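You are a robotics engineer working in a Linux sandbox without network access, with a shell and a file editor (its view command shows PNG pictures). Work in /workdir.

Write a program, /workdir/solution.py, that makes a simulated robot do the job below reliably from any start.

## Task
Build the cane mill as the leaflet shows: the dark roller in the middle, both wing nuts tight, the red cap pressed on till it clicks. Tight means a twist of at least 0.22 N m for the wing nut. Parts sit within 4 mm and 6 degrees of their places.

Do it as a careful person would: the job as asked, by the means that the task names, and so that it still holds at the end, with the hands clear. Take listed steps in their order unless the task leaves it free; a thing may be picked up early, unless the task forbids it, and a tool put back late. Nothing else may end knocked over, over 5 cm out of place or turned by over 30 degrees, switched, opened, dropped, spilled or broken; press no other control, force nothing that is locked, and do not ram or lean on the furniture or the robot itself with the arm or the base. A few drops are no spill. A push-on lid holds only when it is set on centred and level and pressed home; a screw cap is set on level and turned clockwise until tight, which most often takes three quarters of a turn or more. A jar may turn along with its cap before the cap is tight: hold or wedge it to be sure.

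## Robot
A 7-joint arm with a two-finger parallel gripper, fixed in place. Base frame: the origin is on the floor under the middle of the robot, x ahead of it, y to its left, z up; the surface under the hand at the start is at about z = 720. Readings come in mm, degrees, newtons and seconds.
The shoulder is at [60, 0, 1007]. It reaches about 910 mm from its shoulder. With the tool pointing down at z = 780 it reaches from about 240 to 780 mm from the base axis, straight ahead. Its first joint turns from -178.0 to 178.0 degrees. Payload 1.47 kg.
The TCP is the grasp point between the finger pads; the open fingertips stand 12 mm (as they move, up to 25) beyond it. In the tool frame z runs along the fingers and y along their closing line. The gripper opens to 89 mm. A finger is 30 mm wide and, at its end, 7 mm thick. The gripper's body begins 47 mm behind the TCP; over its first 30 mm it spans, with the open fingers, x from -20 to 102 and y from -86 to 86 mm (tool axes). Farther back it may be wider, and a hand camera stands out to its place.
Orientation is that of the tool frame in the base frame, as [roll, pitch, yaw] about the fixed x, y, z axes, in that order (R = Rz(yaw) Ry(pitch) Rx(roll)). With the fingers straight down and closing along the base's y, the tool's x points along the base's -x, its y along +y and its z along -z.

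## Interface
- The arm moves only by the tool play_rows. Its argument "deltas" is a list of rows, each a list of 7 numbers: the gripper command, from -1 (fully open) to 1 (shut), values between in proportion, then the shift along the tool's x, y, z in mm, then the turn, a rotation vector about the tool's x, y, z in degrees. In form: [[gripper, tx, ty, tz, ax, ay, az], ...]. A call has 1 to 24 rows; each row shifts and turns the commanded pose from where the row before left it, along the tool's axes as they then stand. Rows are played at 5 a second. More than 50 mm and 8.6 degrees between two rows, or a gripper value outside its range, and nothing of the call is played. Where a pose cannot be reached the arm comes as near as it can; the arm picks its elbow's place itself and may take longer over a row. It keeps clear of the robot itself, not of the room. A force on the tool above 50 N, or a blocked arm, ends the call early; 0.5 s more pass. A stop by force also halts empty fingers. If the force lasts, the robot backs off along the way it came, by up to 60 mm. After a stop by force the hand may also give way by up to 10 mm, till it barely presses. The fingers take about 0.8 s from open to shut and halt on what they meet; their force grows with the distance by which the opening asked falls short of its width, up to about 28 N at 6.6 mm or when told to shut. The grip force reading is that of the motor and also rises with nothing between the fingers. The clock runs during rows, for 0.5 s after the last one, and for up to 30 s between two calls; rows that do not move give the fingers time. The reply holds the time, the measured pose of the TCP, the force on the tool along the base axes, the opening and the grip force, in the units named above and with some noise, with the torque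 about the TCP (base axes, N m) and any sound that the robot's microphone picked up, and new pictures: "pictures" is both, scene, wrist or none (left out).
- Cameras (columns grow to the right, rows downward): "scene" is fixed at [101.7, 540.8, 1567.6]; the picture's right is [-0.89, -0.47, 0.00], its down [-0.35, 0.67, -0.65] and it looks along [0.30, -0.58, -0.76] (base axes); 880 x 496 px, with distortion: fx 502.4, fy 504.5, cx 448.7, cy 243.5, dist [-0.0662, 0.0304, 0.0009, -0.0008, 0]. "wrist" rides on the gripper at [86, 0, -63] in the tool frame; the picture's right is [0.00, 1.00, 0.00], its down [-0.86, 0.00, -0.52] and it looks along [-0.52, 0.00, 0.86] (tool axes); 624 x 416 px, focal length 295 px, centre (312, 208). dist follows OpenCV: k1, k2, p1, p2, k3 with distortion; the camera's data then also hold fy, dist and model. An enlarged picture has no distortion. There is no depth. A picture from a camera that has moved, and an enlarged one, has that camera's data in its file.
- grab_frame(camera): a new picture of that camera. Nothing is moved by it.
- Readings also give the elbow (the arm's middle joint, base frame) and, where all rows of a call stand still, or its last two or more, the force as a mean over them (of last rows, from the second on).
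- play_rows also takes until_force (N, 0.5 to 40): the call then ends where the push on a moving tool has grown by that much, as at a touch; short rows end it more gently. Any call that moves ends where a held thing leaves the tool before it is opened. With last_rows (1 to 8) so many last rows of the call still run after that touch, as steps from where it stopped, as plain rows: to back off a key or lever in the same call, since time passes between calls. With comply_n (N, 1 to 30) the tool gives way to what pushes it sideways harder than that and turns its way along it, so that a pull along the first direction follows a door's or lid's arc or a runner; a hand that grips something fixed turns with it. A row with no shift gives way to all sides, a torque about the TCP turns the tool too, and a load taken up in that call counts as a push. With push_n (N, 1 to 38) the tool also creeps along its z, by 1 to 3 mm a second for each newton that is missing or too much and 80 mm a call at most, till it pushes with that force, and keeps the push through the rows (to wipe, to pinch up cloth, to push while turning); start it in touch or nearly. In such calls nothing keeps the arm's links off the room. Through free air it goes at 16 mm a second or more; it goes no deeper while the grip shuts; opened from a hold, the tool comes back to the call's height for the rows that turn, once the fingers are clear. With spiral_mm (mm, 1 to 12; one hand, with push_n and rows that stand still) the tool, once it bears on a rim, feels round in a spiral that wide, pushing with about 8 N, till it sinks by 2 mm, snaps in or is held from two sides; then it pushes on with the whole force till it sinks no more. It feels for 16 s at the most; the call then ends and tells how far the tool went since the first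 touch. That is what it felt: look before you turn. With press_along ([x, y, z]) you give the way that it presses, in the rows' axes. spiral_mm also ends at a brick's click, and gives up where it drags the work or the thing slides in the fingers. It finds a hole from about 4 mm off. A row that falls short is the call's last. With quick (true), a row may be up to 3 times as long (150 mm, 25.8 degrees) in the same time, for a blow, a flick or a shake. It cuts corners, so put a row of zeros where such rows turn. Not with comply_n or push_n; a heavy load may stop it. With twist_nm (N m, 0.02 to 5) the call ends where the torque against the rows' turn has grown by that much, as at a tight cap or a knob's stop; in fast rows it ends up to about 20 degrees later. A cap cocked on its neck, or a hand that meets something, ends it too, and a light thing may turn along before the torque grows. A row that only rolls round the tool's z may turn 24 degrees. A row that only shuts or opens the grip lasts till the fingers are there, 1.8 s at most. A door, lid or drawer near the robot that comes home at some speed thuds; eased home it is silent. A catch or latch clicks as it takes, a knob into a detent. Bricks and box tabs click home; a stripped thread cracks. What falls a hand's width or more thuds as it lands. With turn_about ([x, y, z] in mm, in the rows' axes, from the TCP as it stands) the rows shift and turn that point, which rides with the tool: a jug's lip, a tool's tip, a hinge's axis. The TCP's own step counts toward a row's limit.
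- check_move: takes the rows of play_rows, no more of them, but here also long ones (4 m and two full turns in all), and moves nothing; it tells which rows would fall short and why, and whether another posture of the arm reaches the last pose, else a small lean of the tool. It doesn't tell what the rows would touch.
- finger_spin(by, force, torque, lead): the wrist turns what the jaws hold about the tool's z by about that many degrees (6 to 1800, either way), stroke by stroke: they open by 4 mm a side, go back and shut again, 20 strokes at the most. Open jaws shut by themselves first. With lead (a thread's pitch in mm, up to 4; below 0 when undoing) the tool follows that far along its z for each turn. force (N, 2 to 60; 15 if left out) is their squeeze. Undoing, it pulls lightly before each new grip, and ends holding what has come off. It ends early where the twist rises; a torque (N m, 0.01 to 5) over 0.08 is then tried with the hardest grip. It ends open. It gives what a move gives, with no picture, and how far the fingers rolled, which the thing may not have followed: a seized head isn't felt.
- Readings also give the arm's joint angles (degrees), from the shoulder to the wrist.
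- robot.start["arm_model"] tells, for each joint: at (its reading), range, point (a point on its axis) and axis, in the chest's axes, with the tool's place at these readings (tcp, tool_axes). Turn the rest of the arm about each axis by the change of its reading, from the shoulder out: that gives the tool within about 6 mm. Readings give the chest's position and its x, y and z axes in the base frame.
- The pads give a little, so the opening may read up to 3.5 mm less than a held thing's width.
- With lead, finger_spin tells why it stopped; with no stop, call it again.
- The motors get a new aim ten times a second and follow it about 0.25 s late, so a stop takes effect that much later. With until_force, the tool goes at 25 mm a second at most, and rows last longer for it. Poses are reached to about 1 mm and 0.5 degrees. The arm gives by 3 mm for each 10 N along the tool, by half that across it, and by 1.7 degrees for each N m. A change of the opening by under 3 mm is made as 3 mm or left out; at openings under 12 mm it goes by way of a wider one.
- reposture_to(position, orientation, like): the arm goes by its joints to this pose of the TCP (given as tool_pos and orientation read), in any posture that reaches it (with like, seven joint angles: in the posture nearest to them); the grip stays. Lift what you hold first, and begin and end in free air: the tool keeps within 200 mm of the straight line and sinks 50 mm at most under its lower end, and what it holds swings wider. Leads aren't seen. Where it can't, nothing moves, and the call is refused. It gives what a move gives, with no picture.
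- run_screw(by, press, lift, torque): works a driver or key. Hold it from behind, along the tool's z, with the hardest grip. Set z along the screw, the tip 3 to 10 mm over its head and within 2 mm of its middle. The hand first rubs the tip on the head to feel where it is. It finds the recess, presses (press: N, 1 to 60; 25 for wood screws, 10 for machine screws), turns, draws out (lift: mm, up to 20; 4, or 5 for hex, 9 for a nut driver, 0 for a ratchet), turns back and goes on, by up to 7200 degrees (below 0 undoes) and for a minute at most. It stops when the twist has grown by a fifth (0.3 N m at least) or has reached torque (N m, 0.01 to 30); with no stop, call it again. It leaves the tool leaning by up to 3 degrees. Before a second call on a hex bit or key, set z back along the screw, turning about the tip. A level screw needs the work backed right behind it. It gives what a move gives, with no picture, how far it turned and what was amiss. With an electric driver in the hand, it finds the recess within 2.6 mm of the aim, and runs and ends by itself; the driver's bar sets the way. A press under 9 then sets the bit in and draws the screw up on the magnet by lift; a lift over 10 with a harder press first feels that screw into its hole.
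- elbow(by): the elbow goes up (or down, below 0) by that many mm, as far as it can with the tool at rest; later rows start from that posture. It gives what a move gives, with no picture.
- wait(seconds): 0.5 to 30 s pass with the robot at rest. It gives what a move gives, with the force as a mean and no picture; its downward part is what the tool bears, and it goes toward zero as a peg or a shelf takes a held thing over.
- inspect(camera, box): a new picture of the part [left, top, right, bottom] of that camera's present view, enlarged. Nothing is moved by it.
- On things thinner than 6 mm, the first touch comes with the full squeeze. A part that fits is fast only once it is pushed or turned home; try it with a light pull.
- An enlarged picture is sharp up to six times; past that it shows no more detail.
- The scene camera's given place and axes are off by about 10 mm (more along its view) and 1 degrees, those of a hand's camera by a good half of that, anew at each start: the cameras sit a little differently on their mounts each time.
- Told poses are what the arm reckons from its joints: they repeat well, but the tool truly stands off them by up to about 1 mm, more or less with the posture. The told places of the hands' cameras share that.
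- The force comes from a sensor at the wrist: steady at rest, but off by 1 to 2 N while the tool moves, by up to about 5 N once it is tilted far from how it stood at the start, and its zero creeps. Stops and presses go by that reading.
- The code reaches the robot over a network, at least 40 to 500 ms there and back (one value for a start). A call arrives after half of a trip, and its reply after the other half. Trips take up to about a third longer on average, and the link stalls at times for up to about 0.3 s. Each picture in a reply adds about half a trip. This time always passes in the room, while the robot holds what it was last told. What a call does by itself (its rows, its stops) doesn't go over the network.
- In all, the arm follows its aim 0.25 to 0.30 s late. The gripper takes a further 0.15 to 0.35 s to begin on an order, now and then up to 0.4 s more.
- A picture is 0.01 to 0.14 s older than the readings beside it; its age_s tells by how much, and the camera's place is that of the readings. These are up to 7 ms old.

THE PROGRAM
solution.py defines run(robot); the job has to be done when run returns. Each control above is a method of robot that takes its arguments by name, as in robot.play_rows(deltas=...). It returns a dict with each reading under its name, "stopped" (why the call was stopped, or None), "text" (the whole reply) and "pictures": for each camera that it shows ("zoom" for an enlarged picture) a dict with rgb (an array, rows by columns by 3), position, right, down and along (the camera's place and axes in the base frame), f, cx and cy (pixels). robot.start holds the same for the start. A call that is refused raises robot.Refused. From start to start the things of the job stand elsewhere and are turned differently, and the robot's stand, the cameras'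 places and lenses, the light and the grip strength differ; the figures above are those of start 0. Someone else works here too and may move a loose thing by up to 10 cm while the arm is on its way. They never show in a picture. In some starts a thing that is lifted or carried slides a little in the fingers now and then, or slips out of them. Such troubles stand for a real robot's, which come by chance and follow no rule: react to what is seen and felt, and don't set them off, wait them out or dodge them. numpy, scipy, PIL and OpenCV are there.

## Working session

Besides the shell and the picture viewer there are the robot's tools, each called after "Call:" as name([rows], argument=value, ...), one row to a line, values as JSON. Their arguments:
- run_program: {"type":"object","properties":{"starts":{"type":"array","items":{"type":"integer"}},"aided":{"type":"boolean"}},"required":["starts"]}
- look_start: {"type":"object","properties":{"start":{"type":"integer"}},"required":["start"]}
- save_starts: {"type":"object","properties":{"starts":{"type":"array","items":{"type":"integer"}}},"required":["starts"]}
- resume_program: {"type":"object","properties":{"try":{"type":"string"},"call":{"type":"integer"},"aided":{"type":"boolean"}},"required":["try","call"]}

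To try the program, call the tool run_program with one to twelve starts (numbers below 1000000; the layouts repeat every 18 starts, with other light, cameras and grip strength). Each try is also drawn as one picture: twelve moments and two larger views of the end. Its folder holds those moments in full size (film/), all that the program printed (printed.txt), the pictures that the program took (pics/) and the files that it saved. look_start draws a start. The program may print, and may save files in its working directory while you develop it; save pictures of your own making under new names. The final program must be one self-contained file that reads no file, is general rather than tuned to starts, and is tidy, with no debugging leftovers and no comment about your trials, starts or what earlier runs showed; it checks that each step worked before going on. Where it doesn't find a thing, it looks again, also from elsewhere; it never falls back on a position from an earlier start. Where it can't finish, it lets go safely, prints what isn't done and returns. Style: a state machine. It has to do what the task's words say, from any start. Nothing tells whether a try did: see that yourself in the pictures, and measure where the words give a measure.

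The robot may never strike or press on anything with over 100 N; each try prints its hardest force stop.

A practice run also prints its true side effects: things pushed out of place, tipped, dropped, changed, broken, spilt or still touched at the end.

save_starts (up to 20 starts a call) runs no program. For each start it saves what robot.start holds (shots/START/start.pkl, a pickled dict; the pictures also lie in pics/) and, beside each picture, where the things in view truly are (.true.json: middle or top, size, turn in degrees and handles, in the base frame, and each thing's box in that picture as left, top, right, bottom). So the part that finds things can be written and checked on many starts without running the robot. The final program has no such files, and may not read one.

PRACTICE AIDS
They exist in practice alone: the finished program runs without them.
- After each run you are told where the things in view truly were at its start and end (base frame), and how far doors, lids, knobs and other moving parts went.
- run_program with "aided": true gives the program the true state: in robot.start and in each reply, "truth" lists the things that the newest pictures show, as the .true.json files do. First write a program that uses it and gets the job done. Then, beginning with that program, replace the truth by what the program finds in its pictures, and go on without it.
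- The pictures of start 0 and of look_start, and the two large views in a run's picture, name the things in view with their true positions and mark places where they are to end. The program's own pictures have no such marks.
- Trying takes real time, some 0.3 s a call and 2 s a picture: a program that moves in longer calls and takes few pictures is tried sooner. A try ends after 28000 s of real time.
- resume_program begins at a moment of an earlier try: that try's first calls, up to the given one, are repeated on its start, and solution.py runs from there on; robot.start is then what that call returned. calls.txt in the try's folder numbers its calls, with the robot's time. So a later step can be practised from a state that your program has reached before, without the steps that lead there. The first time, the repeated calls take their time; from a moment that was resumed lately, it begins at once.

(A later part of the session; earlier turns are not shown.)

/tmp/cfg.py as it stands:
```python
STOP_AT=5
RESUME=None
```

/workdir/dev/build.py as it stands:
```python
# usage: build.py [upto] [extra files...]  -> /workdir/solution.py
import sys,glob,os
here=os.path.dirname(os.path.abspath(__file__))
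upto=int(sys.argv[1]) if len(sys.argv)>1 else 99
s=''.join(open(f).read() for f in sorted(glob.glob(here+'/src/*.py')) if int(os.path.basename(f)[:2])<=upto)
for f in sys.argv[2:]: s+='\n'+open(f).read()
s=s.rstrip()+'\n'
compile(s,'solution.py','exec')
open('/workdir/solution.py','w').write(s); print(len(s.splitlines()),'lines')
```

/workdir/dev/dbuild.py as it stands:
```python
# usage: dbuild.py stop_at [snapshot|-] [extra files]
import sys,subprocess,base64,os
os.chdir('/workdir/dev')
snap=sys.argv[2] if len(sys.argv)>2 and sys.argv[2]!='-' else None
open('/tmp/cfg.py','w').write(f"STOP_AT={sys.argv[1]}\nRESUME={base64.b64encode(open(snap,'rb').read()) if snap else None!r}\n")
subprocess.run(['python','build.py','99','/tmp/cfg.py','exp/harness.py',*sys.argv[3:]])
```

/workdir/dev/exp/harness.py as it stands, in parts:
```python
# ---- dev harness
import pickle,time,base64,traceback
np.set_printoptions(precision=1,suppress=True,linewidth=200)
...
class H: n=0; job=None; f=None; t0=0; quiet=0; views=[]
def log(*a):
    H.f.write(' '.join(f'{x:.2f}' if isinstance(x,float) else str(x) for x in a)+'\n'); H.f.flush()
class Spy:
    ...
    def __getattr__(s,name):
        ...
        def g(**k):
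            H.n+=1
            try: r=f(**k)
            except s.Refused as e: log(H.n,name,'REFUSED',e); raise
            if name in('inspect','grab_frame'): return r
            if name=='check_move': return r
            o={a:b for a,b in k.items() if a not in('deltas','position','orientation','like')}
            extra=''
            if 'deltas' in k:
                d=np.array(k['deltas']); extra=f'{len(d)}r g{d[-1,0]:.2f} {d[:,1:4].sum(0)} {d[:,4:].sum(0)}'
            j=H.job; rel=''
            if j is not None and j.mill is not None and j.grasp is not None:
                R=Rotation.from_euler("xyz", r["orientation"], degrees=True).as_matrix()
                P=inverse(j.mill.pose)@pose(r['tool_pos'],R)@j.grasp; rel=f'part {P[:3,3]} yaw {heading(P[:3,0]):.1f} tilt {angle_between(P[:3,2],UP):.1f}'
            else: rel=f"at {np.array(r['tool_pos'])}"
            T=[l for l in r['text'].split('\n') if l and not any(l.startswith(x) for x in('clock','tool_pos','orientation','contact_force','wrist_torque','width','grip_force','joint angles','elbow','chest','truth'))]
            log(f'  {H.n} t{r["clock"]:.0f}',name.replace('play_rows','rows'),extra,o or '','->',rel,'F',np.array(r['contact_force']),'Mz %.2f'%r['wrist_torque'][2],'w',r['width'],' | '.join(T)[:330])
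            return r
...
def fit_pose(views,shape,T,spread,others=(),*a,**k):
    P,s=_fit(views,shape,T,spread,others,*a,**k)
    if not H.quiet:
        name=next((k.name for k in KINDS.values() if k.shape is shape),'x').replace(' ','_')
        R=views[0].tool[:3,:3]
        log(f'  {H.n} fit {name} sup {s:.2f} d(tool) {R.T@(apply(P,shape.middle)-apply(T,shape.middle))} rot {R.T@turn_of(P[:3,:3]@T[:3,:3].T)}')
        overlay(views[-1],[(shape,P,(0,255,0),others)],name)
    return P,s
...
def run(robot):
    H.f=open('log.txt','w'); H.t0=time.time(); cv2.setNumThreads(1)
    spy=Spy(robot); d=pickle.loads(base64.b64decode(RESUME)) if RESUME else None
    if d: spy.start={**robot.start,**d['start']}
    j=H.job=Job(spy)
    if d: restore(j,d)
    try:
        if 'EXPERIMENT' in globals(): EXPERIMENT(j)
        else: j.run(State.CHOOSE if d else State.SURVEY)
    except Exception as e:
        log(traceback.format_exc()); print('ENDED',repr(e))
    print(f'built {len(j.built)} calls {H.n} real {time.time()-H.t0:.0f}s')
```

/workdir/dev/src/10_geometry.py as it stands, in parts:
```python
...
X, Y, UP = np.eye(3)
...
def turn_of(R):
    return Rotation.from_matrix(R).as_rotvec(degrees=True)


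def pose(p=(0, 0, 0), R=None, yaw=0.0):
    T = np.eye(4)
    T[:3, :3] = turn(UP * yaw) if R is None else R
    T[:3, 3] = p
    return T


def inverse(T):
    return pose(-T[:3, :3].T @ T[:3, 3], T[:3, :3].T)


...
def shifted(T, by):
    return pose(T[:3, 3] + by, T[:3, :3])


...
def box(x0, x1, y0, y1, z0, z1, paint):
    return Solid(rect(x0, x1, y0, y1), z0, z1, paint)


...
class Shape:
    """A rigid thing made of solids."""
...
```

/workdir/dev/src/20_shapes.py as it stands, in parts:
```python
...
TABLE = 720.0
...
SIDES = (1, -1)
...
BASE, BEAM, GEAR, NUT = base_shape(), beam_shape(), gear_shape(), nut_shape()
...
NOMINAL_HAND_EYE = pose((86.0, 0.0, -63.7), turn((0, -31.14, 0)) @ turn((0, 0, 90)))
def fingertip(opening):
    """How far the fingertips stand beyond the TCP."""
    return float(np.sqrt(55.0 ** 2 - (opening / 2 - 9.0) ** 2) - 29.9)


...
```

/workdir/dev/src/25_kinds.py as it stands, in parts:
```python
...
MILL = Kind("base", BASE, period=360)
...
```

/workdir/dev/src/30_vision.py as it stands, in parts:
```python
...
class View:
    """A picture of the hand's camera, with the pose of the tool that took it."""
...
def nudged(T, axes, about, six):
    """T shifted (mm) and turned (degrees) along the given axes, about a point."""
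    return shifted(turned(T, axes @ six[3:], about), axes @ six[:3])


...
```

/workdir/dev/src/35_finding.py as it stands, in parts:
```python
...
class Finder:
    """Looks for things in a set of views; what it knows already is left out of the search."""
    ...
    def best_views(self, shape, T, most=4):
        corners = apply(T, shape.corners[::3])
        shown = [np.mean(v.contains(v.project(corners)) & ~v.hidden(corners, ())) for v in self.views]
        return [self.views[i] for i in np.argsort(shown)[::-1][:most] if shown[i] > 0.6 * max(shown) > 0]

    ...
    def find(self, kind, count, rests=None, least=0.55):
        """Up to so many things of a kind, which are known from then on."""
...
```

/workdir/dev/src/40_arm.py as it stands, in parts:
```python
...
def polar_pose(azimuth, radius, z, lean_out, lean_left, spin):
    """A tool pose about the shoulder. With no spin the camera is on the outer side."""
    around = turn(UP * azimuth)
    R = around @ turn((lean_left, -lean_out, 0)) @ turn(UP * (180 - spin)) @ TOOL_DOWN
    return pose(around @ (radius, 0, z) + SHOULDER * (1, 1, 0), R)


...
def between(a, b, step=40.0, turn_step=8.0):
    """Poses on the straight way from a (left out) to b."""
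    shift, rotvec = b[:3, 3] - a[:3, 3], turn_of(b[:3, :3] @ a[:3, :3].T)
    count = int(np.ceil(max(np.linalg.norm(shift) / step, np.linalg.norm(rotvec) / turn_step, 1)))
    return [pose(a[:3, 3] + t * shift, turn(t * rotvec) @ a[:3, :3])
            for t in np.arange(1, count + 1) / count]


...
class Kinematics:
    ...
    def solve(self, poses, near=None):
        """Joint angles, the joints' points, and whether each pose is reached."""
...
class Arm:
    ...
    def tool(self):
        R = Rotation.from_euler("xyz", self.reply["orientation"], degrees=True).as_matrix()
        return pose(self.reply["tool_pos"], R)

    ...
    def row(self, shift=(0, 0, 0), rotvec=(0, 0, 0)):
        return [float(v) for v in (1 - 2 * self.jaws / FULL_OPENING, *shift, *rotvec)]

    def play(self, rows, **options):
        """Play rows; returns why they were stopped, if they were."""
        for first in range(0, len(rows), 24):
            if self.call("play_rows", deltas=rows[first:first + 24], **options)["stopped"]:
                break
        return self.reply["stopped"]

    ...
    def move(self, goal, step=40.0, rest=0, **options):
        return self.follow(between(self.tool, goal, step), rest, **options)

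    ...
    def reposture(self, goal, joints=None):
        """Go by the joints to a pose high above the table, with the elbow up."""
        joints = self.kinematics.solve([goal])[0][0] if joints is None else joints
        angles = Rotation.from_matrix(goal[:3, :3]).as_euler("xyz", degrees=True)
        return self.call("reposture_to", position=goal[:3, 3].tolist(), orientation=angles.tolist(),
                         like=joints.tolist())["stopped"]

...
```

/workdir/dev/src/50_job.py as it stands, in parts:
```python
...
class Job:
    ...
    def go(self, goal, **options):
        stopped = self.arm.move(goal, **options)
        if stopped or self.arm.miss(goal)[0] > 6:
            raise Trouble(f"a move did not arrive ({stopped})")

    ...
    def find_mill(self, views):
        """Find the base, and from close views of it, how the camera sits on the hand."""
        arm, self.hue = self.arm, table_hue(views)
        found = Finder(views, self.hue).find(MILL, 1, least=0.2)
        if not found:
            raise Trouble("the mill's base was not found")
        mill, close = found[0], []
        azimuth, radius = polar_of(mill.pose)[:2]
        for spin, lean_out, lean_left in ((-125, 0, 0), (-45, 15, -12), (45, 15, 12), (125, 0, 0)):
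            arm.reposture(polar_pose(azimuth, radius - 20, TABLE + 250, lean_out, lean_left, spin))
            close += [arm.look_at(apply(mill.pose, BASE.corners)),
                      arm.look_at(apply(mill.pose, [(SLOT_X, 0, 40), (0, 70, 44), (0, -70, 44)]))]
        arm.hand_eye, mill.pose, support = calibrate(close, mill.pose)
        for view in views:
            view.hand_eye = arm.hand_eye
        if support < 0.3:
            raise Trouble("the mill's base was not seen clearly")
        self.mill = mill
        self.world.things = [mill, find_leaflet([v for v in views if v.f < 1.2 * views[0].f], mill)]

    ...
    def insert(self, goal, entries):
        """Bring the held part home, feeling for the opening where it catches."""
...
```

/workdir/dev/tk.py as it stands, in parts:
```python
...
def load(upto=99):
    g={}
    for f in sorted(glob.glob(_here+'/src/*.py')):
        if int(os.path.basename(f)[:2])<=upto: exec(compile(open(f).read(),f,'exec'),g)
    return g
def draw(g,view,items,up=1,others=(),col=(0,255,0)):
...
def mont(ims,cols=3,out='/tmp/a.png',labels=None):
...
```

```bash
cd /workdir/dev; cat > /tmp/d.py <<'E'
import sys; sys.path.insert(0,'/workdir/dev')
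import tk,pickle,time; G=tk.load(45); globals().update(G)
np.set_printoptions(precision=2,suppress=True,linewidth=150)
he0=pickle.load(open('he0.pkl','rb')); he1=nudged(NOMINAL_HAND_EYE,np.eye(3),NOMINAL_HAND_EYE[:3,3],np.array([8.28,2.84,2.84,.69,-.3,.34]))
W=pickle.load(open('views1.pkl','rb')); print([(i,w['name'],round(w['width'])) for i,w in enumerate(W)])
ims=[]
for i,w in enumerate(W):
    if w['width']>85 and i>3: continue
    out=[]
    for he in (he0,he1):
        v=View(w['pic'],he,w['width']); v.hidden=lambda p,o:np.zeros(len(p),bool)
        o=w['width']; tip=fingertip(o)
        S=Shape([box(-15,15,s*o/2,s*(o/2+7),tip-38,tip,'black') for s in SIDES],1.0)
        T,s=fit_pose([v],S,v.tool,(2,2,.01,0,0,0),axes=v.tool[:3,:3]); out.append(((inverse(v.tool)@T)[:2,3],round(s,2)))
    if s>.3: print(i,round(v.f),round(o),out); ims.append(tk.draw(G,v,[(S,T)]))
tk.mont([ims[0],ims[len(ims)//2],ims[-2],ims[-1]],2)
E
python /tmp/d.py
```

```text
Traceback (most recent call last):
  File "/tmp/d.py", line 5, in <module>
    W=pickle.load(open('views1.pkl','rb')); print([(i,w['name'],round(w['width'])) for i,w in enumerate(W)])
                                                                      ~^^^^^^^^^
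KeyError: 'width'
```

View /tmp/a.png

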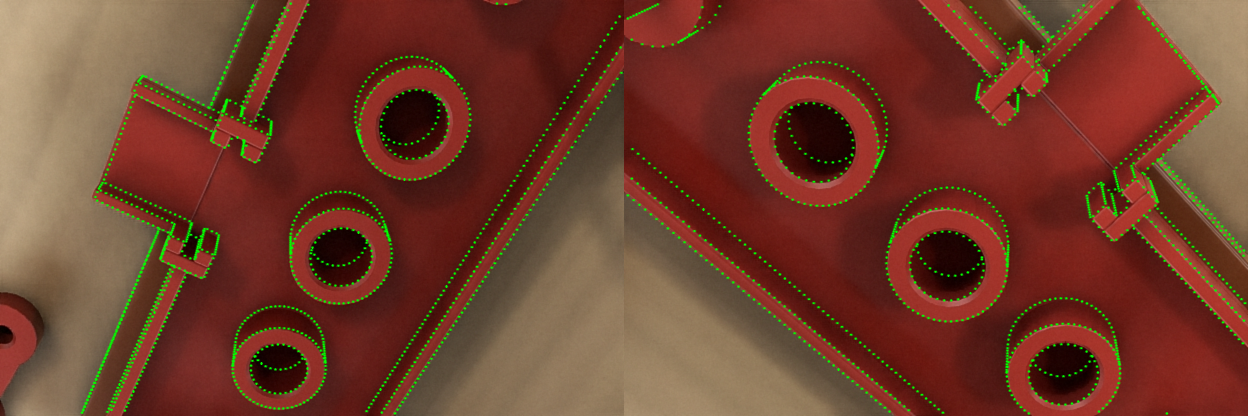

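```bash
cd /workdir/dev; python - <<'E'
import pickle
W=pickle.load(open('views1.pkl','rb')); print(W[0].keys(),[(i,w['name']) for i,w in enumerate(W)][-14:])
E
sed -i "s/^W=pickle.load(open('views1.pkl','rb')).*/W=[dict(pic=dict(w['pic']),width=w.get('opening',w.get('w',88.8))) for w in pickle.load(open('views1.pkl','rb'))]/" /tmp/d.py; python /tmp/d.py
```

```text
dict_keys(['name', 'pic', 'state']) [(11, 'full'), (12, 'full'), (13, 'full'), (14, 'full'), (15, 'full'), (16, 'finger'), (17, 'finger'), (18, 'finger'), (19, 'finger'), (20, 'finger'), (21, 'finger'), (22, 'finger'), (23, 'full'), (24, 'full')]
0 295 89 [(array([ 0.46, -0.54]), 0.7), (array([0.7 , 0.36]), 0.6)]
1 295 89 [(array([ 0.46, -0.54]), 0.69), (array([0.73, 0.34]), 0.62)]
2 295 89 [(array([ 0.45, -0.53]), 0.69), (array([0.72, 0.34]), 0.62)]
3 295 89 [(array([ 0.43, -0.54]), 0.7), (array([0.7 , 0.34]), 0.61)]
```

```bash
cd /workdir/dev; python - <<'E'
p='src/50_job.py'; s=open(p).read()
s=s.replace('''        found = Finder(views, self.hue).find(MILL, 1, least=0.2)
''','''        finder = Finder(views, self.hue)
        found = finder.find(MILL, 1, least=0.2)
''')
s=s.replace('''        mill, close = found[0], []
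''','''        mill = found[0]
        close = finder.best_views(BASE, mill.pose, 3)
''')
s=s.replace('''        for spin, lean_out, lean_left in ((-125, 0, 0), (-45, 15, -12), (45, 15, 12), (125, 0, 0)):
            arm.reposture(polar_pose(azimuth, radius - 20, TABLE + 250, lean_out, lean_left, spin))
''','''        for z, *attitude in ((260, 0, 0, -125), (200, 0, 0, -40), (260, 15, 12, 40), (200, 0, 0, 110)):
            arm.reposture(polar_pose(azimuth, radius - 20, TABLE + 260, *attitude))
            self.go(shifted(arm.tool, UP * (z - 260)), rest=1)
''')
s=s.replace('''        self.mill = mill
''','''        self.go(shifted(arm.tool, UP * 60))
        self.mill = mill
''')
open(p,'w').write(s)
E
python dbuild.py 5
```

```text
1678 lines
```

Call:
run_program(starts=[0])

```text
start 0: the program ran to its end; ended at 193 s after 105 calls; force stops 0; side effects: trio bush2 is still touched; picture: runs/012_start0/film.png
truly, at the start (base frame, mm): pale roller middle [516.0, 271.0, 786.0], turned 123.0 degrees; brass bush middle [480.0, 371.0, 731.0], turned 58.0 degrees; brass bush middle [491.0, 115.0, 731.0], turned 29.0 degrees; brass bush middle [407.0, 152.0, 731.0], turned 77.0 degrees; black pillar middle [373.0, -313.0, 757.0], turned 19.0 degrees; brass bush middle [347.0, 184.0, 731.0], turned -88.0 degrees; brass bush middle [466.0, 187.0, 731.0], turned 78.0 degrees; brass bush middle [411.0, 220.0, 731.0], turned -63.0 degrees; dark king roller middle [695.0, 15.0, 798.0], turned -158.0 degrees; red head beam middle [459.0, -288.0, 726.0], turned -99.0 degrees; yellow gear middle [683.0, -197.0, 731.0], turned 127.0 degrees; yellow gear middle [366.0, -419.0, 731.0], turned -114.0 degrees; black pillar middle [552.0, -520.0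, 757.0], turned -103.0 degrees; yellow gear middle [467.0, -525.0, 731.0], turned 37.0 degrees; mill crank middle [344.0, -206.0, 751.0], turned 36.0 degrees; juice strainer middle [440.0, 26.0, 744.0], turned -116.0 degrees
truly, at the end (base frame, mm): pale roller middle [516.0, 271.0, 786.0], turned 123.0 degrees; brass bush middle [480.0, 371.0, 731.0], turned 58.0 degrees; brass bush middle [491.0, 115.0, 731.0], turned 29.0 degrees; brass bush middle [580.0, -80.0, 768.0], turned 26.0 degrees; black pillar middle [373.0, -313.0, 757.0], turned 19.0 degrees; brass bush middle [347.0, 184.0, 731.0], turned -88.0 degrees; brass bush middle [466.0, 187.0, 731.0], turned 78.0 degrees; brass bush middle [411.0, 220.0, 731.0], turned -63.0 degrees; dark king roller middle [695.0, 15.0, 798.0], turned -158.0 degrees; red head beam middle [459.0, -288.0, 726.0], turned -99.0 degrees; yellow gear middle [366.0, -419.0, 731.0], turned -114.0 degrees; black pillar middle [552.0, -520.0, 757.0], turned -103.0 degrees; yellow gear middle [467.0, -525.0, 731.0], turned 37.0 degrees; mill crank middle [344.0, -206.0, 751.0], turned 36.0 degrees; juice strainer middle [531.0, -81.0, 765.0], turned 90.0 degrees; pale roller middle [620.0, 225.0, 793.0], turned -90.0 degrees
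ENDED Trouble('the bush did not go in')
built 1 calls 105 real 327s
```

```bash
cd /workdir/runs/012_start0; sed -n '/ he \[/,$p' log.txt | cut -c1-330 | head -70
```

```text
  he [8.7 3.  2.9] mill [581.3 -79.6 720. ] 0.04
  found all
60 [142s] CHOOSE strainer
  plan strainer [441.2  26.4 743.6]@0 build=True g0 hc0.0 c0.1 lean 0/0 spin -61/80 to [531.8 -79.6 793.6]
60 [142s] LOCATE strainer
  61 t95 reposture_to   -> at [441.   27.4 968.7] F [ 0.2  0.1 -0.2] Mz 0.00 w 88.80 
  62 t97 rows 6r g-1.00 [ -0.8   0.6 105.5] [-0.1 -0.1  0. ]  -> at [441.6  25.9 863.3] F [0.1 0.3 0.1] Mz 0.01 w 88.80 mean force: [0.52, 0.2, -0.21] | joints allow a turn about the tool's z of: [240.0, -110.0]
  63 fit strainer sup 0.86 d(tool) [1.1 0.4 0. ] rot [-0.   0.   0.5]
63 [169s] PICK strainer
  64 t100 rows 3r g0.56 [0. 0. 0.] [0. 0. 0.]  -> at [441.6  25.9 863.4] F [0.1 0.2 0.3] Mz 0.00 w 19.60 mean force: [0.16, 0.25, 0.15] | joints allow a turn about the tool's z of: [240.0, -110.0]
  65 t101 rows 3r g0.56 [ 0.7  0.1 65.2] [0.1 0.3 0.5]  -> at [441.   25.7 797.7] F [0.3 0.3 0.3] Mz 0.00 w 19.60 joints allow a turn about the tool's z of: [230.0, -110.0]
  66 t102 rows 2r g0.56 [ 0.9  0.6 -0.5] [0. 0. 0.]  -> at [443.1  26.7 799.3] F [0.1 0.2 0.1] Mz 0.00 w 19.60 joints allow a turn about the tool's z of: [230.0, -110.0]
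  67 t103 rows 2r g0.56 [-1.  -0.8  1.1] [0. 0. 0.]  -> at [442.1  25.9 797.6] F [-0.1  0.   0.3] Mz 0.01 w 19.60 joints allow a turn about the tool's z of: [230.0, -110.0]
  68 t105 rows 5r g0.56 [ 0.1 -0.3 24.4] [-0.  -0.2 -0. ] {'until_force': 8} -> at [441.   26.3 772.6] F [ 0.2 -0.1 -0.2] Mz 0.00 w 19.60 joints allow a turn about the tool's z of: [240.0, -120.0]
  69 t106 rows 2r g0.56 [ 0.3  0.9 -0.6] [0. 0. 0.]  -> at [442.5  25.8 774.2] F [0.1 0.1 0.3] Mz 0.00 w 19.60 joints allow a turn about the tool's z of: [240.0, -120.0]
  70 t107 rows 2r g0.56 [ 0.1 -0.7  1. ] [0. 0. 0.]  -> at [441.8  26.8 772.9] F [0.1 0.2 0.3] Mz 0.00 w 19.60 joints allow a turn about the tool's z of: [240.0, -120.0]
  71 t109 rows 3r g1.00 [0. 0. 0.] [0. 0. 0.]  -> at [441.8  26.8 773. ] F [ 0.2 -0.1  0.3] Mz 0.00 w 3.90 mean force: [0.2, 0.09, 0.27] | joints allow a turn about the tool's z of: [240.0, -120.0]
  72 t110 rows 3r g1.00 [  0.1   0.  -30. ] [0. 0. 0.]  -> part [-140.1  106.3   34.9] yaw -116.0 tilt 0.2 F [ 0.3 -0.2  0. ] Mz 0.00 w 3.90 joints allow a turn about the tool's z of: [230.0, -110.0]
  73 t112 rows 6r g1.00 [   0.7    0.  -190.2] [-0. -0.  0.]  -> part [-139.9  106.7  225. ] yaw -116.0 tilt 0.2 F [ 0.4  0.3 -0.1] Mz 0.00 w 3.90 joints allow a turn about the tool's z of: [290.0, -120.0]
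73 [192s] SEAT strainer
  74 t116 reposture_to   -> part [-49.5   0.2 225.3] yaw 90.2 tilt 0.2 F [-0.1  0.3 -0.4] Mz 0.01 w 3.90 
  75 t118 rows 8r g1.00 [ -0.2  -0.  167. ] [-0.  -0.2  0.2]  -> part [-49.5   1.7  58.1] yaw 89.8 tilt 0.3 F [ 0.1  0.2 -0.4] Mz 0.00 w 3.90 mean force: [0.22, 0.08, -0.77] | joints allow a turn about the tool's z of: [100.0, -290.0]
  76 fit strainer sup 0.90 d(tool) [-1.2  0.4  0. ] rot [-0.8 -1.  -0.7]
  77 t120 rows 2r g1.00 [2.2 0.2 6. ] [1.  1.2 0.5]  -> part [-50.    0.4  51.8] yaw 90.0 tilt 0.2 F [ 0.4  0.3 -0.2] Mz 0.00 w 3.90 joints allow a turn about the tool's z of: [100.0, -300.0]
  78 t121 rows 2r g1.00 [ 0.4 -0.5 -0.2] [0. 0. 0.]  -> part [-49.4  -0.7  52. ] yaw 90.0 tilt 0.2 F [ 0.3  0.2 -0.1] Mz 0.00 w 3.90 joints allow a turn about the tool's z of: [100.0, -300.0]
  79 t122 rows 2r g1.00 [-0.7  0.1  0. ] [0. 0. 0.]  -> part [-48.8   1.1  52.9] yaw 90.0 tilt 0.3 F [ 0.3  0.  -0.3] Mz 0.00 w 3.90 joints allow a turn about the tool's z of: [100.0, -300.0]
  80 t124 rows 11r g1.00 [ 0.5  0.9 29.4] [-0.2  0.1 -0. ] {'until_force': 7.0} -> part [-50.   -0.2  25.9] yaw 90.2 tilt 0.2 F [-0.4  1.   0.1] Mz 0.01 w 3.90 joints allow a turn about the tool's z of: [100.0, -300.0] | stopped in row 10: the force on the tool changed by as much as was asked; the commanded pose now lies on the 
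  81 t126 rows 3r g0.76 [0. 0. 0.] [0. 0. 0.]  -> at [531.4 -81.2 794.3] F [0.1 0.3 0. ] Mz 0.00 w 10.90 mean force: [-0.04, 0.51, -0.05] | joints allow a turn about the tool's z of: [100.0, -300.0]
81 [219s] CHECK strainer
  82 t127 rows 2r g0.76 [  0.4  -0.4 -36. ] [0. 0. 0.]  -> at [531.  -81.2 829.7] F [0.3 0.  0. ] Mz -0.01 w 10.90 joints allow a turn about the tool's z of: [100.0, -300.0]
  83 fit strainer sup 0.88 d(tool) [-0.2 -0.   0. ] rot [-0.1 -0.  -0.3]
  84 t129 rows 5r g0.76 [   1.7   -1.7 -139.8] [ 0.  0. -0.]  -> at [530.9 -81.2 970. ] F [0.4 0.1 0. ] Mz 0.00 w 10.90 joints allow a turn about the tool's z of: [90.0, -250.0]
84 [224s] CHOOSE middle lower bush
  plan bush [407.8 152.5 731.5]@0 build=True g0 hc2.1 c3.3 lean 0/0 spin -4/21 to [581.3 -79.6 790.2]
84 [227s] LOCATE middle lower bush
  85 t135 reposture_to   -> at [407.3 153.3 969. ] F [ 0.2 -0.2  0.3] Mz 0.00 w 10.90 
  86 t137 rows 6r g-1.00 [  0.1   0.9 118.4] [-0.1 -0.  -0.1]  -> at [408.  151.9 850.6] F [0.5 0.  0.3] Mz 0.00 w 88.80 mean force: [0.47, 0.1, -0.08] | joints allow a turn about the tool's z of: [180.0, -170.0]
  87 fit bush sup 0.84 d(tool) [-0.2 -0.3  0.1] rot [0.  0.1 0.2]
87 [235s] PICK middle lower bush
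  88 t139 rows 3r g-0.08 [0. 0. 0.] [0. 0. 0.]  -> at [408.1 151.9 850.7] F [ 0.2 -0.1  0.2] Mz 0.00 w 47.90 mean force: [0.17, -0.06, 0.25] | joints allow a turn about the tool's z of: [180.0, -170.0]
  89 t140 rows 3r g-0.08 [ 0.7 -0.5 65.2] [-0.1 -0.1 -0.1]  -> at [408.8 152.5 785.7] F [ 0.  -0.1  0.2] Mz 0.00 w 47.90 joints allow a turn about the tool's z of: [180.0, -170.0]
  90 t142 rows 5r g-0.08 [-0.1 -0.5 25.2] [ 0.4  0.1 -0.1] {'until_force': 8} -> at [408.7 152.7 760.2] F [0.1 0.1 0.2] Mz 0.00 w 47.90 joints allow a turn about the tool's z of: [220.0, -180.0]
  91 t144 rows 3r g1.00 [0. 0. 0.] [0. 0. 0.]  -> at [408.5 152.8 760.1] F [-0.1  0.3  0.2] Mz 0.00 w 31.90 mean force: [0.09, 0.12, 0.25] | joints allow a turn about the tool's z of: [220.0, -180.0]
  92 t146 rows 3r g1.00 [ -0.1  -0.1 -30. ] [0. 0. 0.]  -> part [-172.9  232.1   29.9] yaw -152.3 tilt 0.1 F [ 0.2  0.1 -0.8] Mz 0.00 w 31.90 joints allow a turn about the tool's z of: [180.0, -170.0]
  93 t147 rows 6r g1.00 [  -0.3   -0.3 -195.1] [-0.  0.  0.]  -> part [-172.8  232.1  224.8] yaw -152.3 tilt 0.1 F [ 0.1  0.2 -0.7] Mz 0.00 w 31.90 joints allow a turn about the tool's z of: [190.0, -180.0]
93 [247s] SEAT middle lower bush
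  94 t150 reposture_to   -> part [  0.1   1.9 224.8] yaw 150.1 tilt 0.2 F [-0.1  0.2 -0.7] Mz 0.00 w 31.90 
  95 t153 rows 8r g1.00 [  0.6   1.6 168.5] [-0.1  0.2  0.1]  -> part [ 0.7 -2.7 57.6] yaw 150.0 tilt 0.3 F [ 0.3 -0.1 -0.7] Mz 0.01 w 31.90 mean force: [0.27, 0.14, -0.78] | joints allow a turn about the tool's z of: [190.0, -230.0]
  96 fit bush sup 0.89 d(tool) [-0.7  0.3 -0.1] rot [-0.1 -0.7  0.4]
  97 t154 rows 2r g1.00 [-1.4 -2.1  7.7] [ 0.3  0.5 -0.4]  -> part [-0.4  0.4 49.7] yaw 149.7 tilt 0.3 F [-0.1  0.  -0.6] Mz 0.01 w 31.90 joints allow a turn about the tool's z of: [190.0, -230.0]
  98 t155 rows 2r g1.00 [ 0.4  0.  -0.3] [-0.2  0.2 -0.3]  -> part [-0.1 -0.1 49.4] yaw 150.2 tilt 0.2 F [ 0.1  0.3 -0.7] Mz 0.00 w 31.90 joints allow a turn about the tool's z of: [190.0, -230.0]
  99 t156 rows 2r g1.00 [ 0.1 -0.2 -0.6] [0. 0. 0.]  -> part [-0.1 -0.1 50.2] yaw 150.2 tilt 0.2 F [ 0.   0.4 -0.9] Mz 0.00 w 31.90 joints allow a turn about the tool's z of: [190.0, -230.0]
  100 t158 rows 9r g1.00 [-0.1 -0.1 22.1] [ 0.1 -0.2  0.2] {'until_force': 7.0} -> part [ 0.3 -0.  42.6] yaw 150.2 tilt 0.2 F [-0.2  0.2  0.7] Mz 0.01 w 31.90 joints allow a turn about the tool's z of: [190.0, -230.0] | stopped in row 5: the force on the tool changed by as much as was asked; the commanded pose now lies on the ro
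  101 t174 rows 5r g1.00 [0. 0. 0.] [0. 0. 0.] {'push_n': 12, 'spiral_mm': 3} -> part [ 1.  -1.2 38. ] yaw 150.4 tilt 0.8 F [ 0.1 -0.3  0.1] Mz -0.02 w 31.60 mean force: [-1.29, 0.27, 7.5] | joints allow a turn about the tool's z of: [190.0, -230.0] | the tool went since the first touch: [1.5, -1.4, -4.7] | stopped in row 5: it 
  102 t175 rows 6r g1.00 [-0.5  0.2  9.9] [0.3 0.7 0.4] {'until_force': 7.0} -> part [ 1.3 -1.4 38. ] yaw 150.3 tilt 0.2 F [ 0.3 -0.2  0.2] Mz 0.00 w 31.60 joints allow a turn about the tool's z of: [190.0, -230.0] | stopped in row 3: the force on the tool changed by as much as was asked; the commanded pose now lies on the row's
  103 t184 rows 5r g1.00 [0. 0. 0.] [0. 0. 0.] {'push_n': 12, 'spiral_mm': 3} -> part [ 1.  -1.3 36.9] yaw 147.2 tilt 0.9 F [ 0.3 -0.1  0. ] Mz 0.08 w 31.60 mean force: [-0.78, -1.03, 7.07] | joints allow a turn about the tool's z of: [190.0, -240.0] | the tool went since the first touch: [-0.9, 0.5, -0.9] | stopped in row 5: it
  104 t185 rows 5r g1.00 [0.4 0.2 8.8] [ 0.4 -0.8 -2.8] {'until_force': 7.0} -> part [ 1.3 -1.2 36.8] yaw 149.2 tilt 0.3 F [-0.5  0.2  0.9] Mz -0.13 w 31.60 joints allow a turn about the tool's z of: [190.0, -230.0] | stopped in row 2: the force on the tool changed by as much as was asked; the commanded pose now lies on the row'
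  105 t193 rows 5r g1.00 [0. 0. 0.] [0. 0. 0.] {'push_n': 12, 'spiral_mm': 3} -> part [ 1.2 -1.5 35.6] yaw 149.8 tilt 2.1 F [0.6 0.3 0.3] Mz 0.04 w 31.10 mean force: [-1.39, 0.43, 7.27] | joints allow a turn about the tool's z of: [190.0, -230.0] | the tool went since the first touch: [-1.0, 1.1, -1.3] | stopped in row 5: it san
105 TROUBLE in seat: the bush did not go in
Traceback (most recent call last):
  File "solution.py", line 1675, in run
    else: j.run(State.CHOOSE if d else State.SURVEY)
          ~~~~~^^^^^^^^^^^^^^^^^^^^^^^^^^^^^^^^^^^^^
  File "solution.py", line 1335, in run
    state = getattr(self, state.name.lower())()
  File "solution.py", line 1655, in g
    try: r=f(s)
           ~^^^
  File "solution.py", line 1563, in seat
    self.insert(goal, step.entries)
```

```bash
cd /workdir/dev; grep -E "^  (80|101|103|105) " ../runs/012_start0/log.txt | sed 's/.*joints allow[^|]*|//' | cut -c1-300; tail -4 ../runs/012_start0/calls.txt | cut -c1-200; python - <<'E'
p='exp/harness.py'; s=open(p).read()
s=s.replace("'chest','truth'))]","'chest','truth','joints allow','mean force'))]\n            T=[re.sub(r'; the commanded pose.*','',l).replace('the force on the tool changed by as much as was asked','touch').replace('stopped in row ','@').replace('the tool went since the first touch','went') for l in T]")
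s=s.replace("import pickle,time","import re,pickle,time")
s=s.replace("np.array(r['contact_force'])","np.array(r.get('mean force',r['contact_force']))")
s=s.replace("log(traceback.format_exc()); print","log(traceback.format_exc() if not isinstance(e,Trouble) else ''); print")
s=s.replace("            if name=='check_move': return r\n","            if name=='check_move': return r\n            if r['stopped']: H.stops.write(f'{H.n} {r[\"stopped\"]}\\n'); H.stops.flush()\n")
s=s.replace("H.f=open('log.txt','w');","H.f=open('log.txt','w'); H.stops=open('stops.txt','w');")
open(p,'w').write(s)
E
cat > exp/e1.py <<'E'
def EXPERIMENT(j):
    arm=j.arm; out=[]
    log([k for k in arm.reply])
    arm.move(shifted(arm.tool,UP*-100))
    for ax in (1,0,2):
        for d in [0.25]*8+[-0.25]*6:
            sh=np.zeros(3); sh[ax]=d
            t0=arm.tool; arm.play([arm.row(sh)]); out.append((ax,d,(inverse(t0)@arm.tool)[:3,3],arm.reply['joint angles']))
    pickle.dump(out,open('tiny.pkl','wb'))
    arm.move(shifted(arm.tool,UP*100))
    res=[]
    for az,r,z,lo in ((20,200,745,0),(20,180,780,0),(20,160,745,0),(20,160,745,-15),(20,150,745,-30),(20,230,745,0),(20,200,900,0),(20,700,745,0),(20,725,745,0),(20,750,745,0),(20,790,745,20),(20,810,745,20),(20,830,745,33),(20,400,745,57),(20,440,745,57),(20,340,745,45)):
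        arm.reposture(polar_pose(az,max(min(r,600),330 if lo<40 else 540),1000,min(lo,57),0,0))
        T=polar_pose(az,r,z,lo,0,0)
        P=between(arm.tool,T,40); steps=[inverse(a)@b for a,b in zip([arm.tool,*P],P)]
        rep=arm.robot.check_move(deltas=[arm.row(s[:3,3],turn_of(s[:3,:3])) for s in steps])
        q,_,ok=arm.kinematics.solve([T]); log('CM',r,z,lo,ok[0],q[0].round(),np.round(arm.reply['joint angles']),rep['text'].replace('\n',' ')[:170])
E
python dbuild.py 5 ../runs/012_start0/snap_84.pkl exp/e1.py
```

```text
 stopped in row 10: the force on the tool changed by as much as was asked; the commanded pose now lies on the row's line, as far along as the tool got
 the tool went since the first touch: [1.5, -1.4, -4.7] | stopped in row 5: it sank and bears again, or is held from two sides; the commanded pose is now the measured one
 the tool went since the first touch: [-0.9, 0.5, -0.9] | stopped in row 5: it sank and bears again, or is held from two sides; the commanded pose is now the measured one
 the tool went since the first touch: [-1.0, 1.1, -1.3] | stopped in row 5: it sank and bears again, or is held from two sides; the commanded pose is now the measured one
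102 175.3 s play_rows
103 184.1 s play_rows
104 185.3 s play_rows
105 192.6 s play_rows
1698 lines
```

Call:
resume_program(try="012_start0", call=84)

```text
start 0: the program ran to its end; ended at 192 s after 76 calls; force stops 0; side effects: none; picture: runs/013_start0/film.png
truly, at the start (base frame, mm): pale roller middle [516.0, 271.0, 786.0], turned 123.0 degrees; brass bush middle [480.0, 371.0, 731.0], turned 58.0 degrees; brass bush middle [491.0, 115.0, 731.0], turned 29.0 degrees; brass bush middle [407.0, 152.0, 731.0], turned 77.0 degrees; black pillar middle [373.0, -313.0, 757.0], turned 19.0 degrees; brass bush middle [347.0, 184.0, 731.0], turned -88.0 degrees; brass bush middle [466.0, 187.0, 731.0], turned 78.0 degrees; brass bush middle [411.0, 220.0, 731.0], turned -63.0 degrees; dark king roller middle [695.0, 15.0, 798.0], turned -158.0 degrees; red head beam middle [459.0, -288.0, 726.0], turned -99.0 degrees; yellow gear middle [683.0, -197.0, 731.0], turned 127.0 degrees; yellow gear middle [366.0, -419.0, 731.0], turned -114.0 degrees; black pillar middle [552.0, -520.0, 757.0], turned -103.0 degrees; yellow gear middle [467.0, -525.0, 731.0], turned 37.0 degrees; mill crank middle [344.0, -206.0, 751.0], turned 36.0 degrees; juice strainer middle [440.0, 26.0, 744.0], turned -116.0 degrees
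truly, at the end (base frame, mm): pale roller middle [516.0, 271.0, 786.0], turned 123.0 degrees; brass bush middle [480.0, 371.0, 731.0], turned 58.0 degrees; brass bush middle [491.0, 115.0, 731.0], turned 29.0 degrees; brass bush middle [407.0, 152.0, 731.0], turned 77.0 degrees; black pillar middle [373.0, -313.0, 757.0], turned 19.0 degrees; brass bush middle [347.0, 184.0, 731.0], turned -88.0 degrees; brass bush middle [466.0, 187.0, 731.0], turned 78.0 degrees; brass bush middle [411.0, 220.0, 731.0], turned -63.0 degrees; dark king roller middle [695.0, 15.0, 798.0], turned -158.0 degrees; red head beam middle [459.0, -288.0, 726.0], turned -99.0 degrees; yellow gear middle [683.0, -197.0, 731.0], turned 127.0 degrees; yellow gear middle [366.0, -419.0, 731.0], turned -114.0 degrees; yellow gear middle [467.0, -525.0, 731.0], turned 37.0 degrees; mill crank middle [344.0, -206.0, 751.0], turned 36.0 degrees; juice strainer middle [531.0, -81.0, 765.0], turned 90.0 degrees; pale roller middle [620.0, 225.0, 793.0], turned -90.0 degrees
built 1 calls 160 real 64s
```

```bash
cd /workdir/runs/013*; head -1 log.txt; grep -E "^CM|REFUSED" log.txt | cut -c1-290; python - <<'E'
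import pickle,numpy as np
np.set_printoptions(precision=2,suppress=True,linewidth=200)
o=pickle.load(open('tiny.pkl','rb'))
for ax in (1,0,2):
    L=[x for x in o if x[0]==ax]
    print(ax,np.array([x[2] for x in L]).T.round(1))
print(np.array([x[3] for x in o[:14]]).T)
E
```

```text
['stopped', 'text', 'clock', 'tool_pos', 'orientation', 'contact_force', 'wrist_torque', 'width', 'grip_force', 'joint angles', 'elbow', "joints allow a turn about the tool's z of", 'chest position', 'chest axes', 'pictures', 'arm_model']
CM 200 745 0 False [ 20. -27.  -0. 185.  -0.  22.   0.] [ 19. -29.   1. 138.   0.  70.  -1.] every row is in reach
CM 180 780 0 False [ 20. -67.  -0. 191.  -0.  56.   0.] [ 19. -29.   1. 138.   0.  70.  -0.] every row is in reach
CM 160 745 0 False [  20. -114.   -0.  192.   -0.   92.    0.] [ 19. -29.   1. 138.   0.  70.  -0.] would fall short: row 8 (row 8: joint 4 at its end (1 is at the shoulder); short by 29.0 mm and 0.0 degrees; another posture of the arm reaches the last pose)
CM 160 745 -15 False [ 20. -18.   0. 178.   0.  35.   0.] [ 19. -16.   1. 126.   0.  85.  -0.] every row is in reach
CM 150 745 -30 True [ 20.  -3.   0. 167.   0.  47.   0.] [ 19.  -2.   1. 113.   0.  99.  -0.] every row is in reach
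CM 230 745 0 False [ 20. -12.   0. 177.  -0.  15.   0.] [ 18. -29.   1. 138.   1.  70.  -1.] every row is in reach
CM 200 900 0 True [ 20. -59.   0. 171.   0.  68.   0.] [ 18. -29.   1. 138.   1.  70.  -1.] every row is in reach
CM 700 745 0 True [20. 64.  0. 55. -0. 61.  0.] [18. 25.  2. 78. -1. 77.  0.] every row is in reach
CM 725 745 0 False [20. 77. -0. 31.  0. 72.  0.] [18. 25.  2. 78. -1. 77.  0.] every row is in reach
CM 750 745 0 False [20. 87. -0. 15.  0. 83.  0.] [18. 25.  2. 78. -1. 77.  0.] would fall short: row 7, 8 (row 7: the arm is stretched; short by 11.0 mm and 0.0 degrees; no clear posture reaches the last pose from here; it does with the tool turned 
CM 790 745 20 True [20. 73. -0. 45. -0. 42.  0.] [ 18.  10.   2. 106.  -1.  44.   0.] every row is in reach
CM 810 745 20 False [20. 86. -0. 21. -0. 53.  0.] [ 18.  10.   2. 106.  -1.  44.   0.] would fall short: row 9 (row 9: the arm is stretched; short by 10.0 mm and 0.0 degrees; no clear posture reaches the last pose from here; it does with the tool turned by 
CM 830 745 33 True [20. 78. -0. 43. -0. 26.  0.] [ 18.   4.   2. 120.  -0.  22.  -0.] every row is in reach
CM 400 745 57 False [ 20.  51.  -0. 160.   0. -88.   0.] [ 21.  -5.  -1. 149.   1. -21.  -1.] every row is in reach
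CM 440 745 57 True [ 20.  49.  -0. 154.   0. -80.   0.] [ 22.  -5.  -1. 149.   1. -21.  -1.] every row is in reach
CM 340 745 45 True [ 20.  40.  -0. 172.   0. -77.   0.] [ 18.  -8.   2. 142.   1.   1.  -1.] every row is in reach
1 [[ 0.   0.   0.  -0.2 -0.   0.   0.   0.   0.   0.   0.   0.   0.  -0.5]
 [-0.   0.   0.   1.5  0.   0.   0.   0.   0.   0.   0.   0.   0.  -1. ]
 [-0.2  0.   0.   0.1  0.1  0.   0.   0.   0.   0.   0.   0.   0.  -0.3]]
0 [[ 0.9 -0.1  0.1  0.5 -0.1  0.   1.  -0.1  0.   0.  -0.8  0.   0.1 -0. ]
 [-0.4  0.  -0.   0.8  0.   0.  -0.7  0.   0.   0.   0.5  0.  -0.   0. ]
 [ 0.1 -0.   0.  -0.   0.1  0.  -0.1 -0.   0.   0.  -0.1  0.   0.   0.1]]
2 [[ 0.   0.  -0.8  0.1  0.  -0.   0.   0.1  0.   0.  -0.2 -0.   0.   0. ]
 [-0.   0.  -0.7 -0.   0.1 -0.1  0.  -0.1 -0.1  0.  -0.   0.   0.   0. ]
 [-0.1  0.   1.2 -0.2 -0.   0.   0.   1.2 -0.2  0.  -1.3  0.1  0.   0. ]]
[[-10.  -10.  -10.  -10.  -10.  -10.  -10.  -10.  -10.  -10.  -10.  -10.  -10.   -9.9]
 [  8.2   8.2   8.2   7.9   7.9   7.9   7.9   7.9   7.9   7.9   7.9   7.9   7.9   8.1]
 [  0.4   0.4   0.4   0.4   0.4   0.4   0.4   0.4   0.4   0.4   0.4   0.4   0.4   0.5]
 [124.3 124.3 124.3 124.6 124.6 124.6 124.6 124.6 124.6 124.6 124.6 124.6 124.6 124.4]
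 [ -0.9  -0.9  -0.9  -0.9  -0.9  -0.9  -0.9  -0.9  -0.9  -0.9  -0.9  -0.9  -0.9  -0.9]
 [ 46.8  46.8  46.8  46.7  46.7  46.7  46.7  46.7  46.7  46.7  46.7  46.7  46.7  46.8]
 [ 81.6  81.6  81.6  81.7  81.7  81.7  81.7  81.7  81.7  81.7  81.7  81.7  81.7  81.7]]
```

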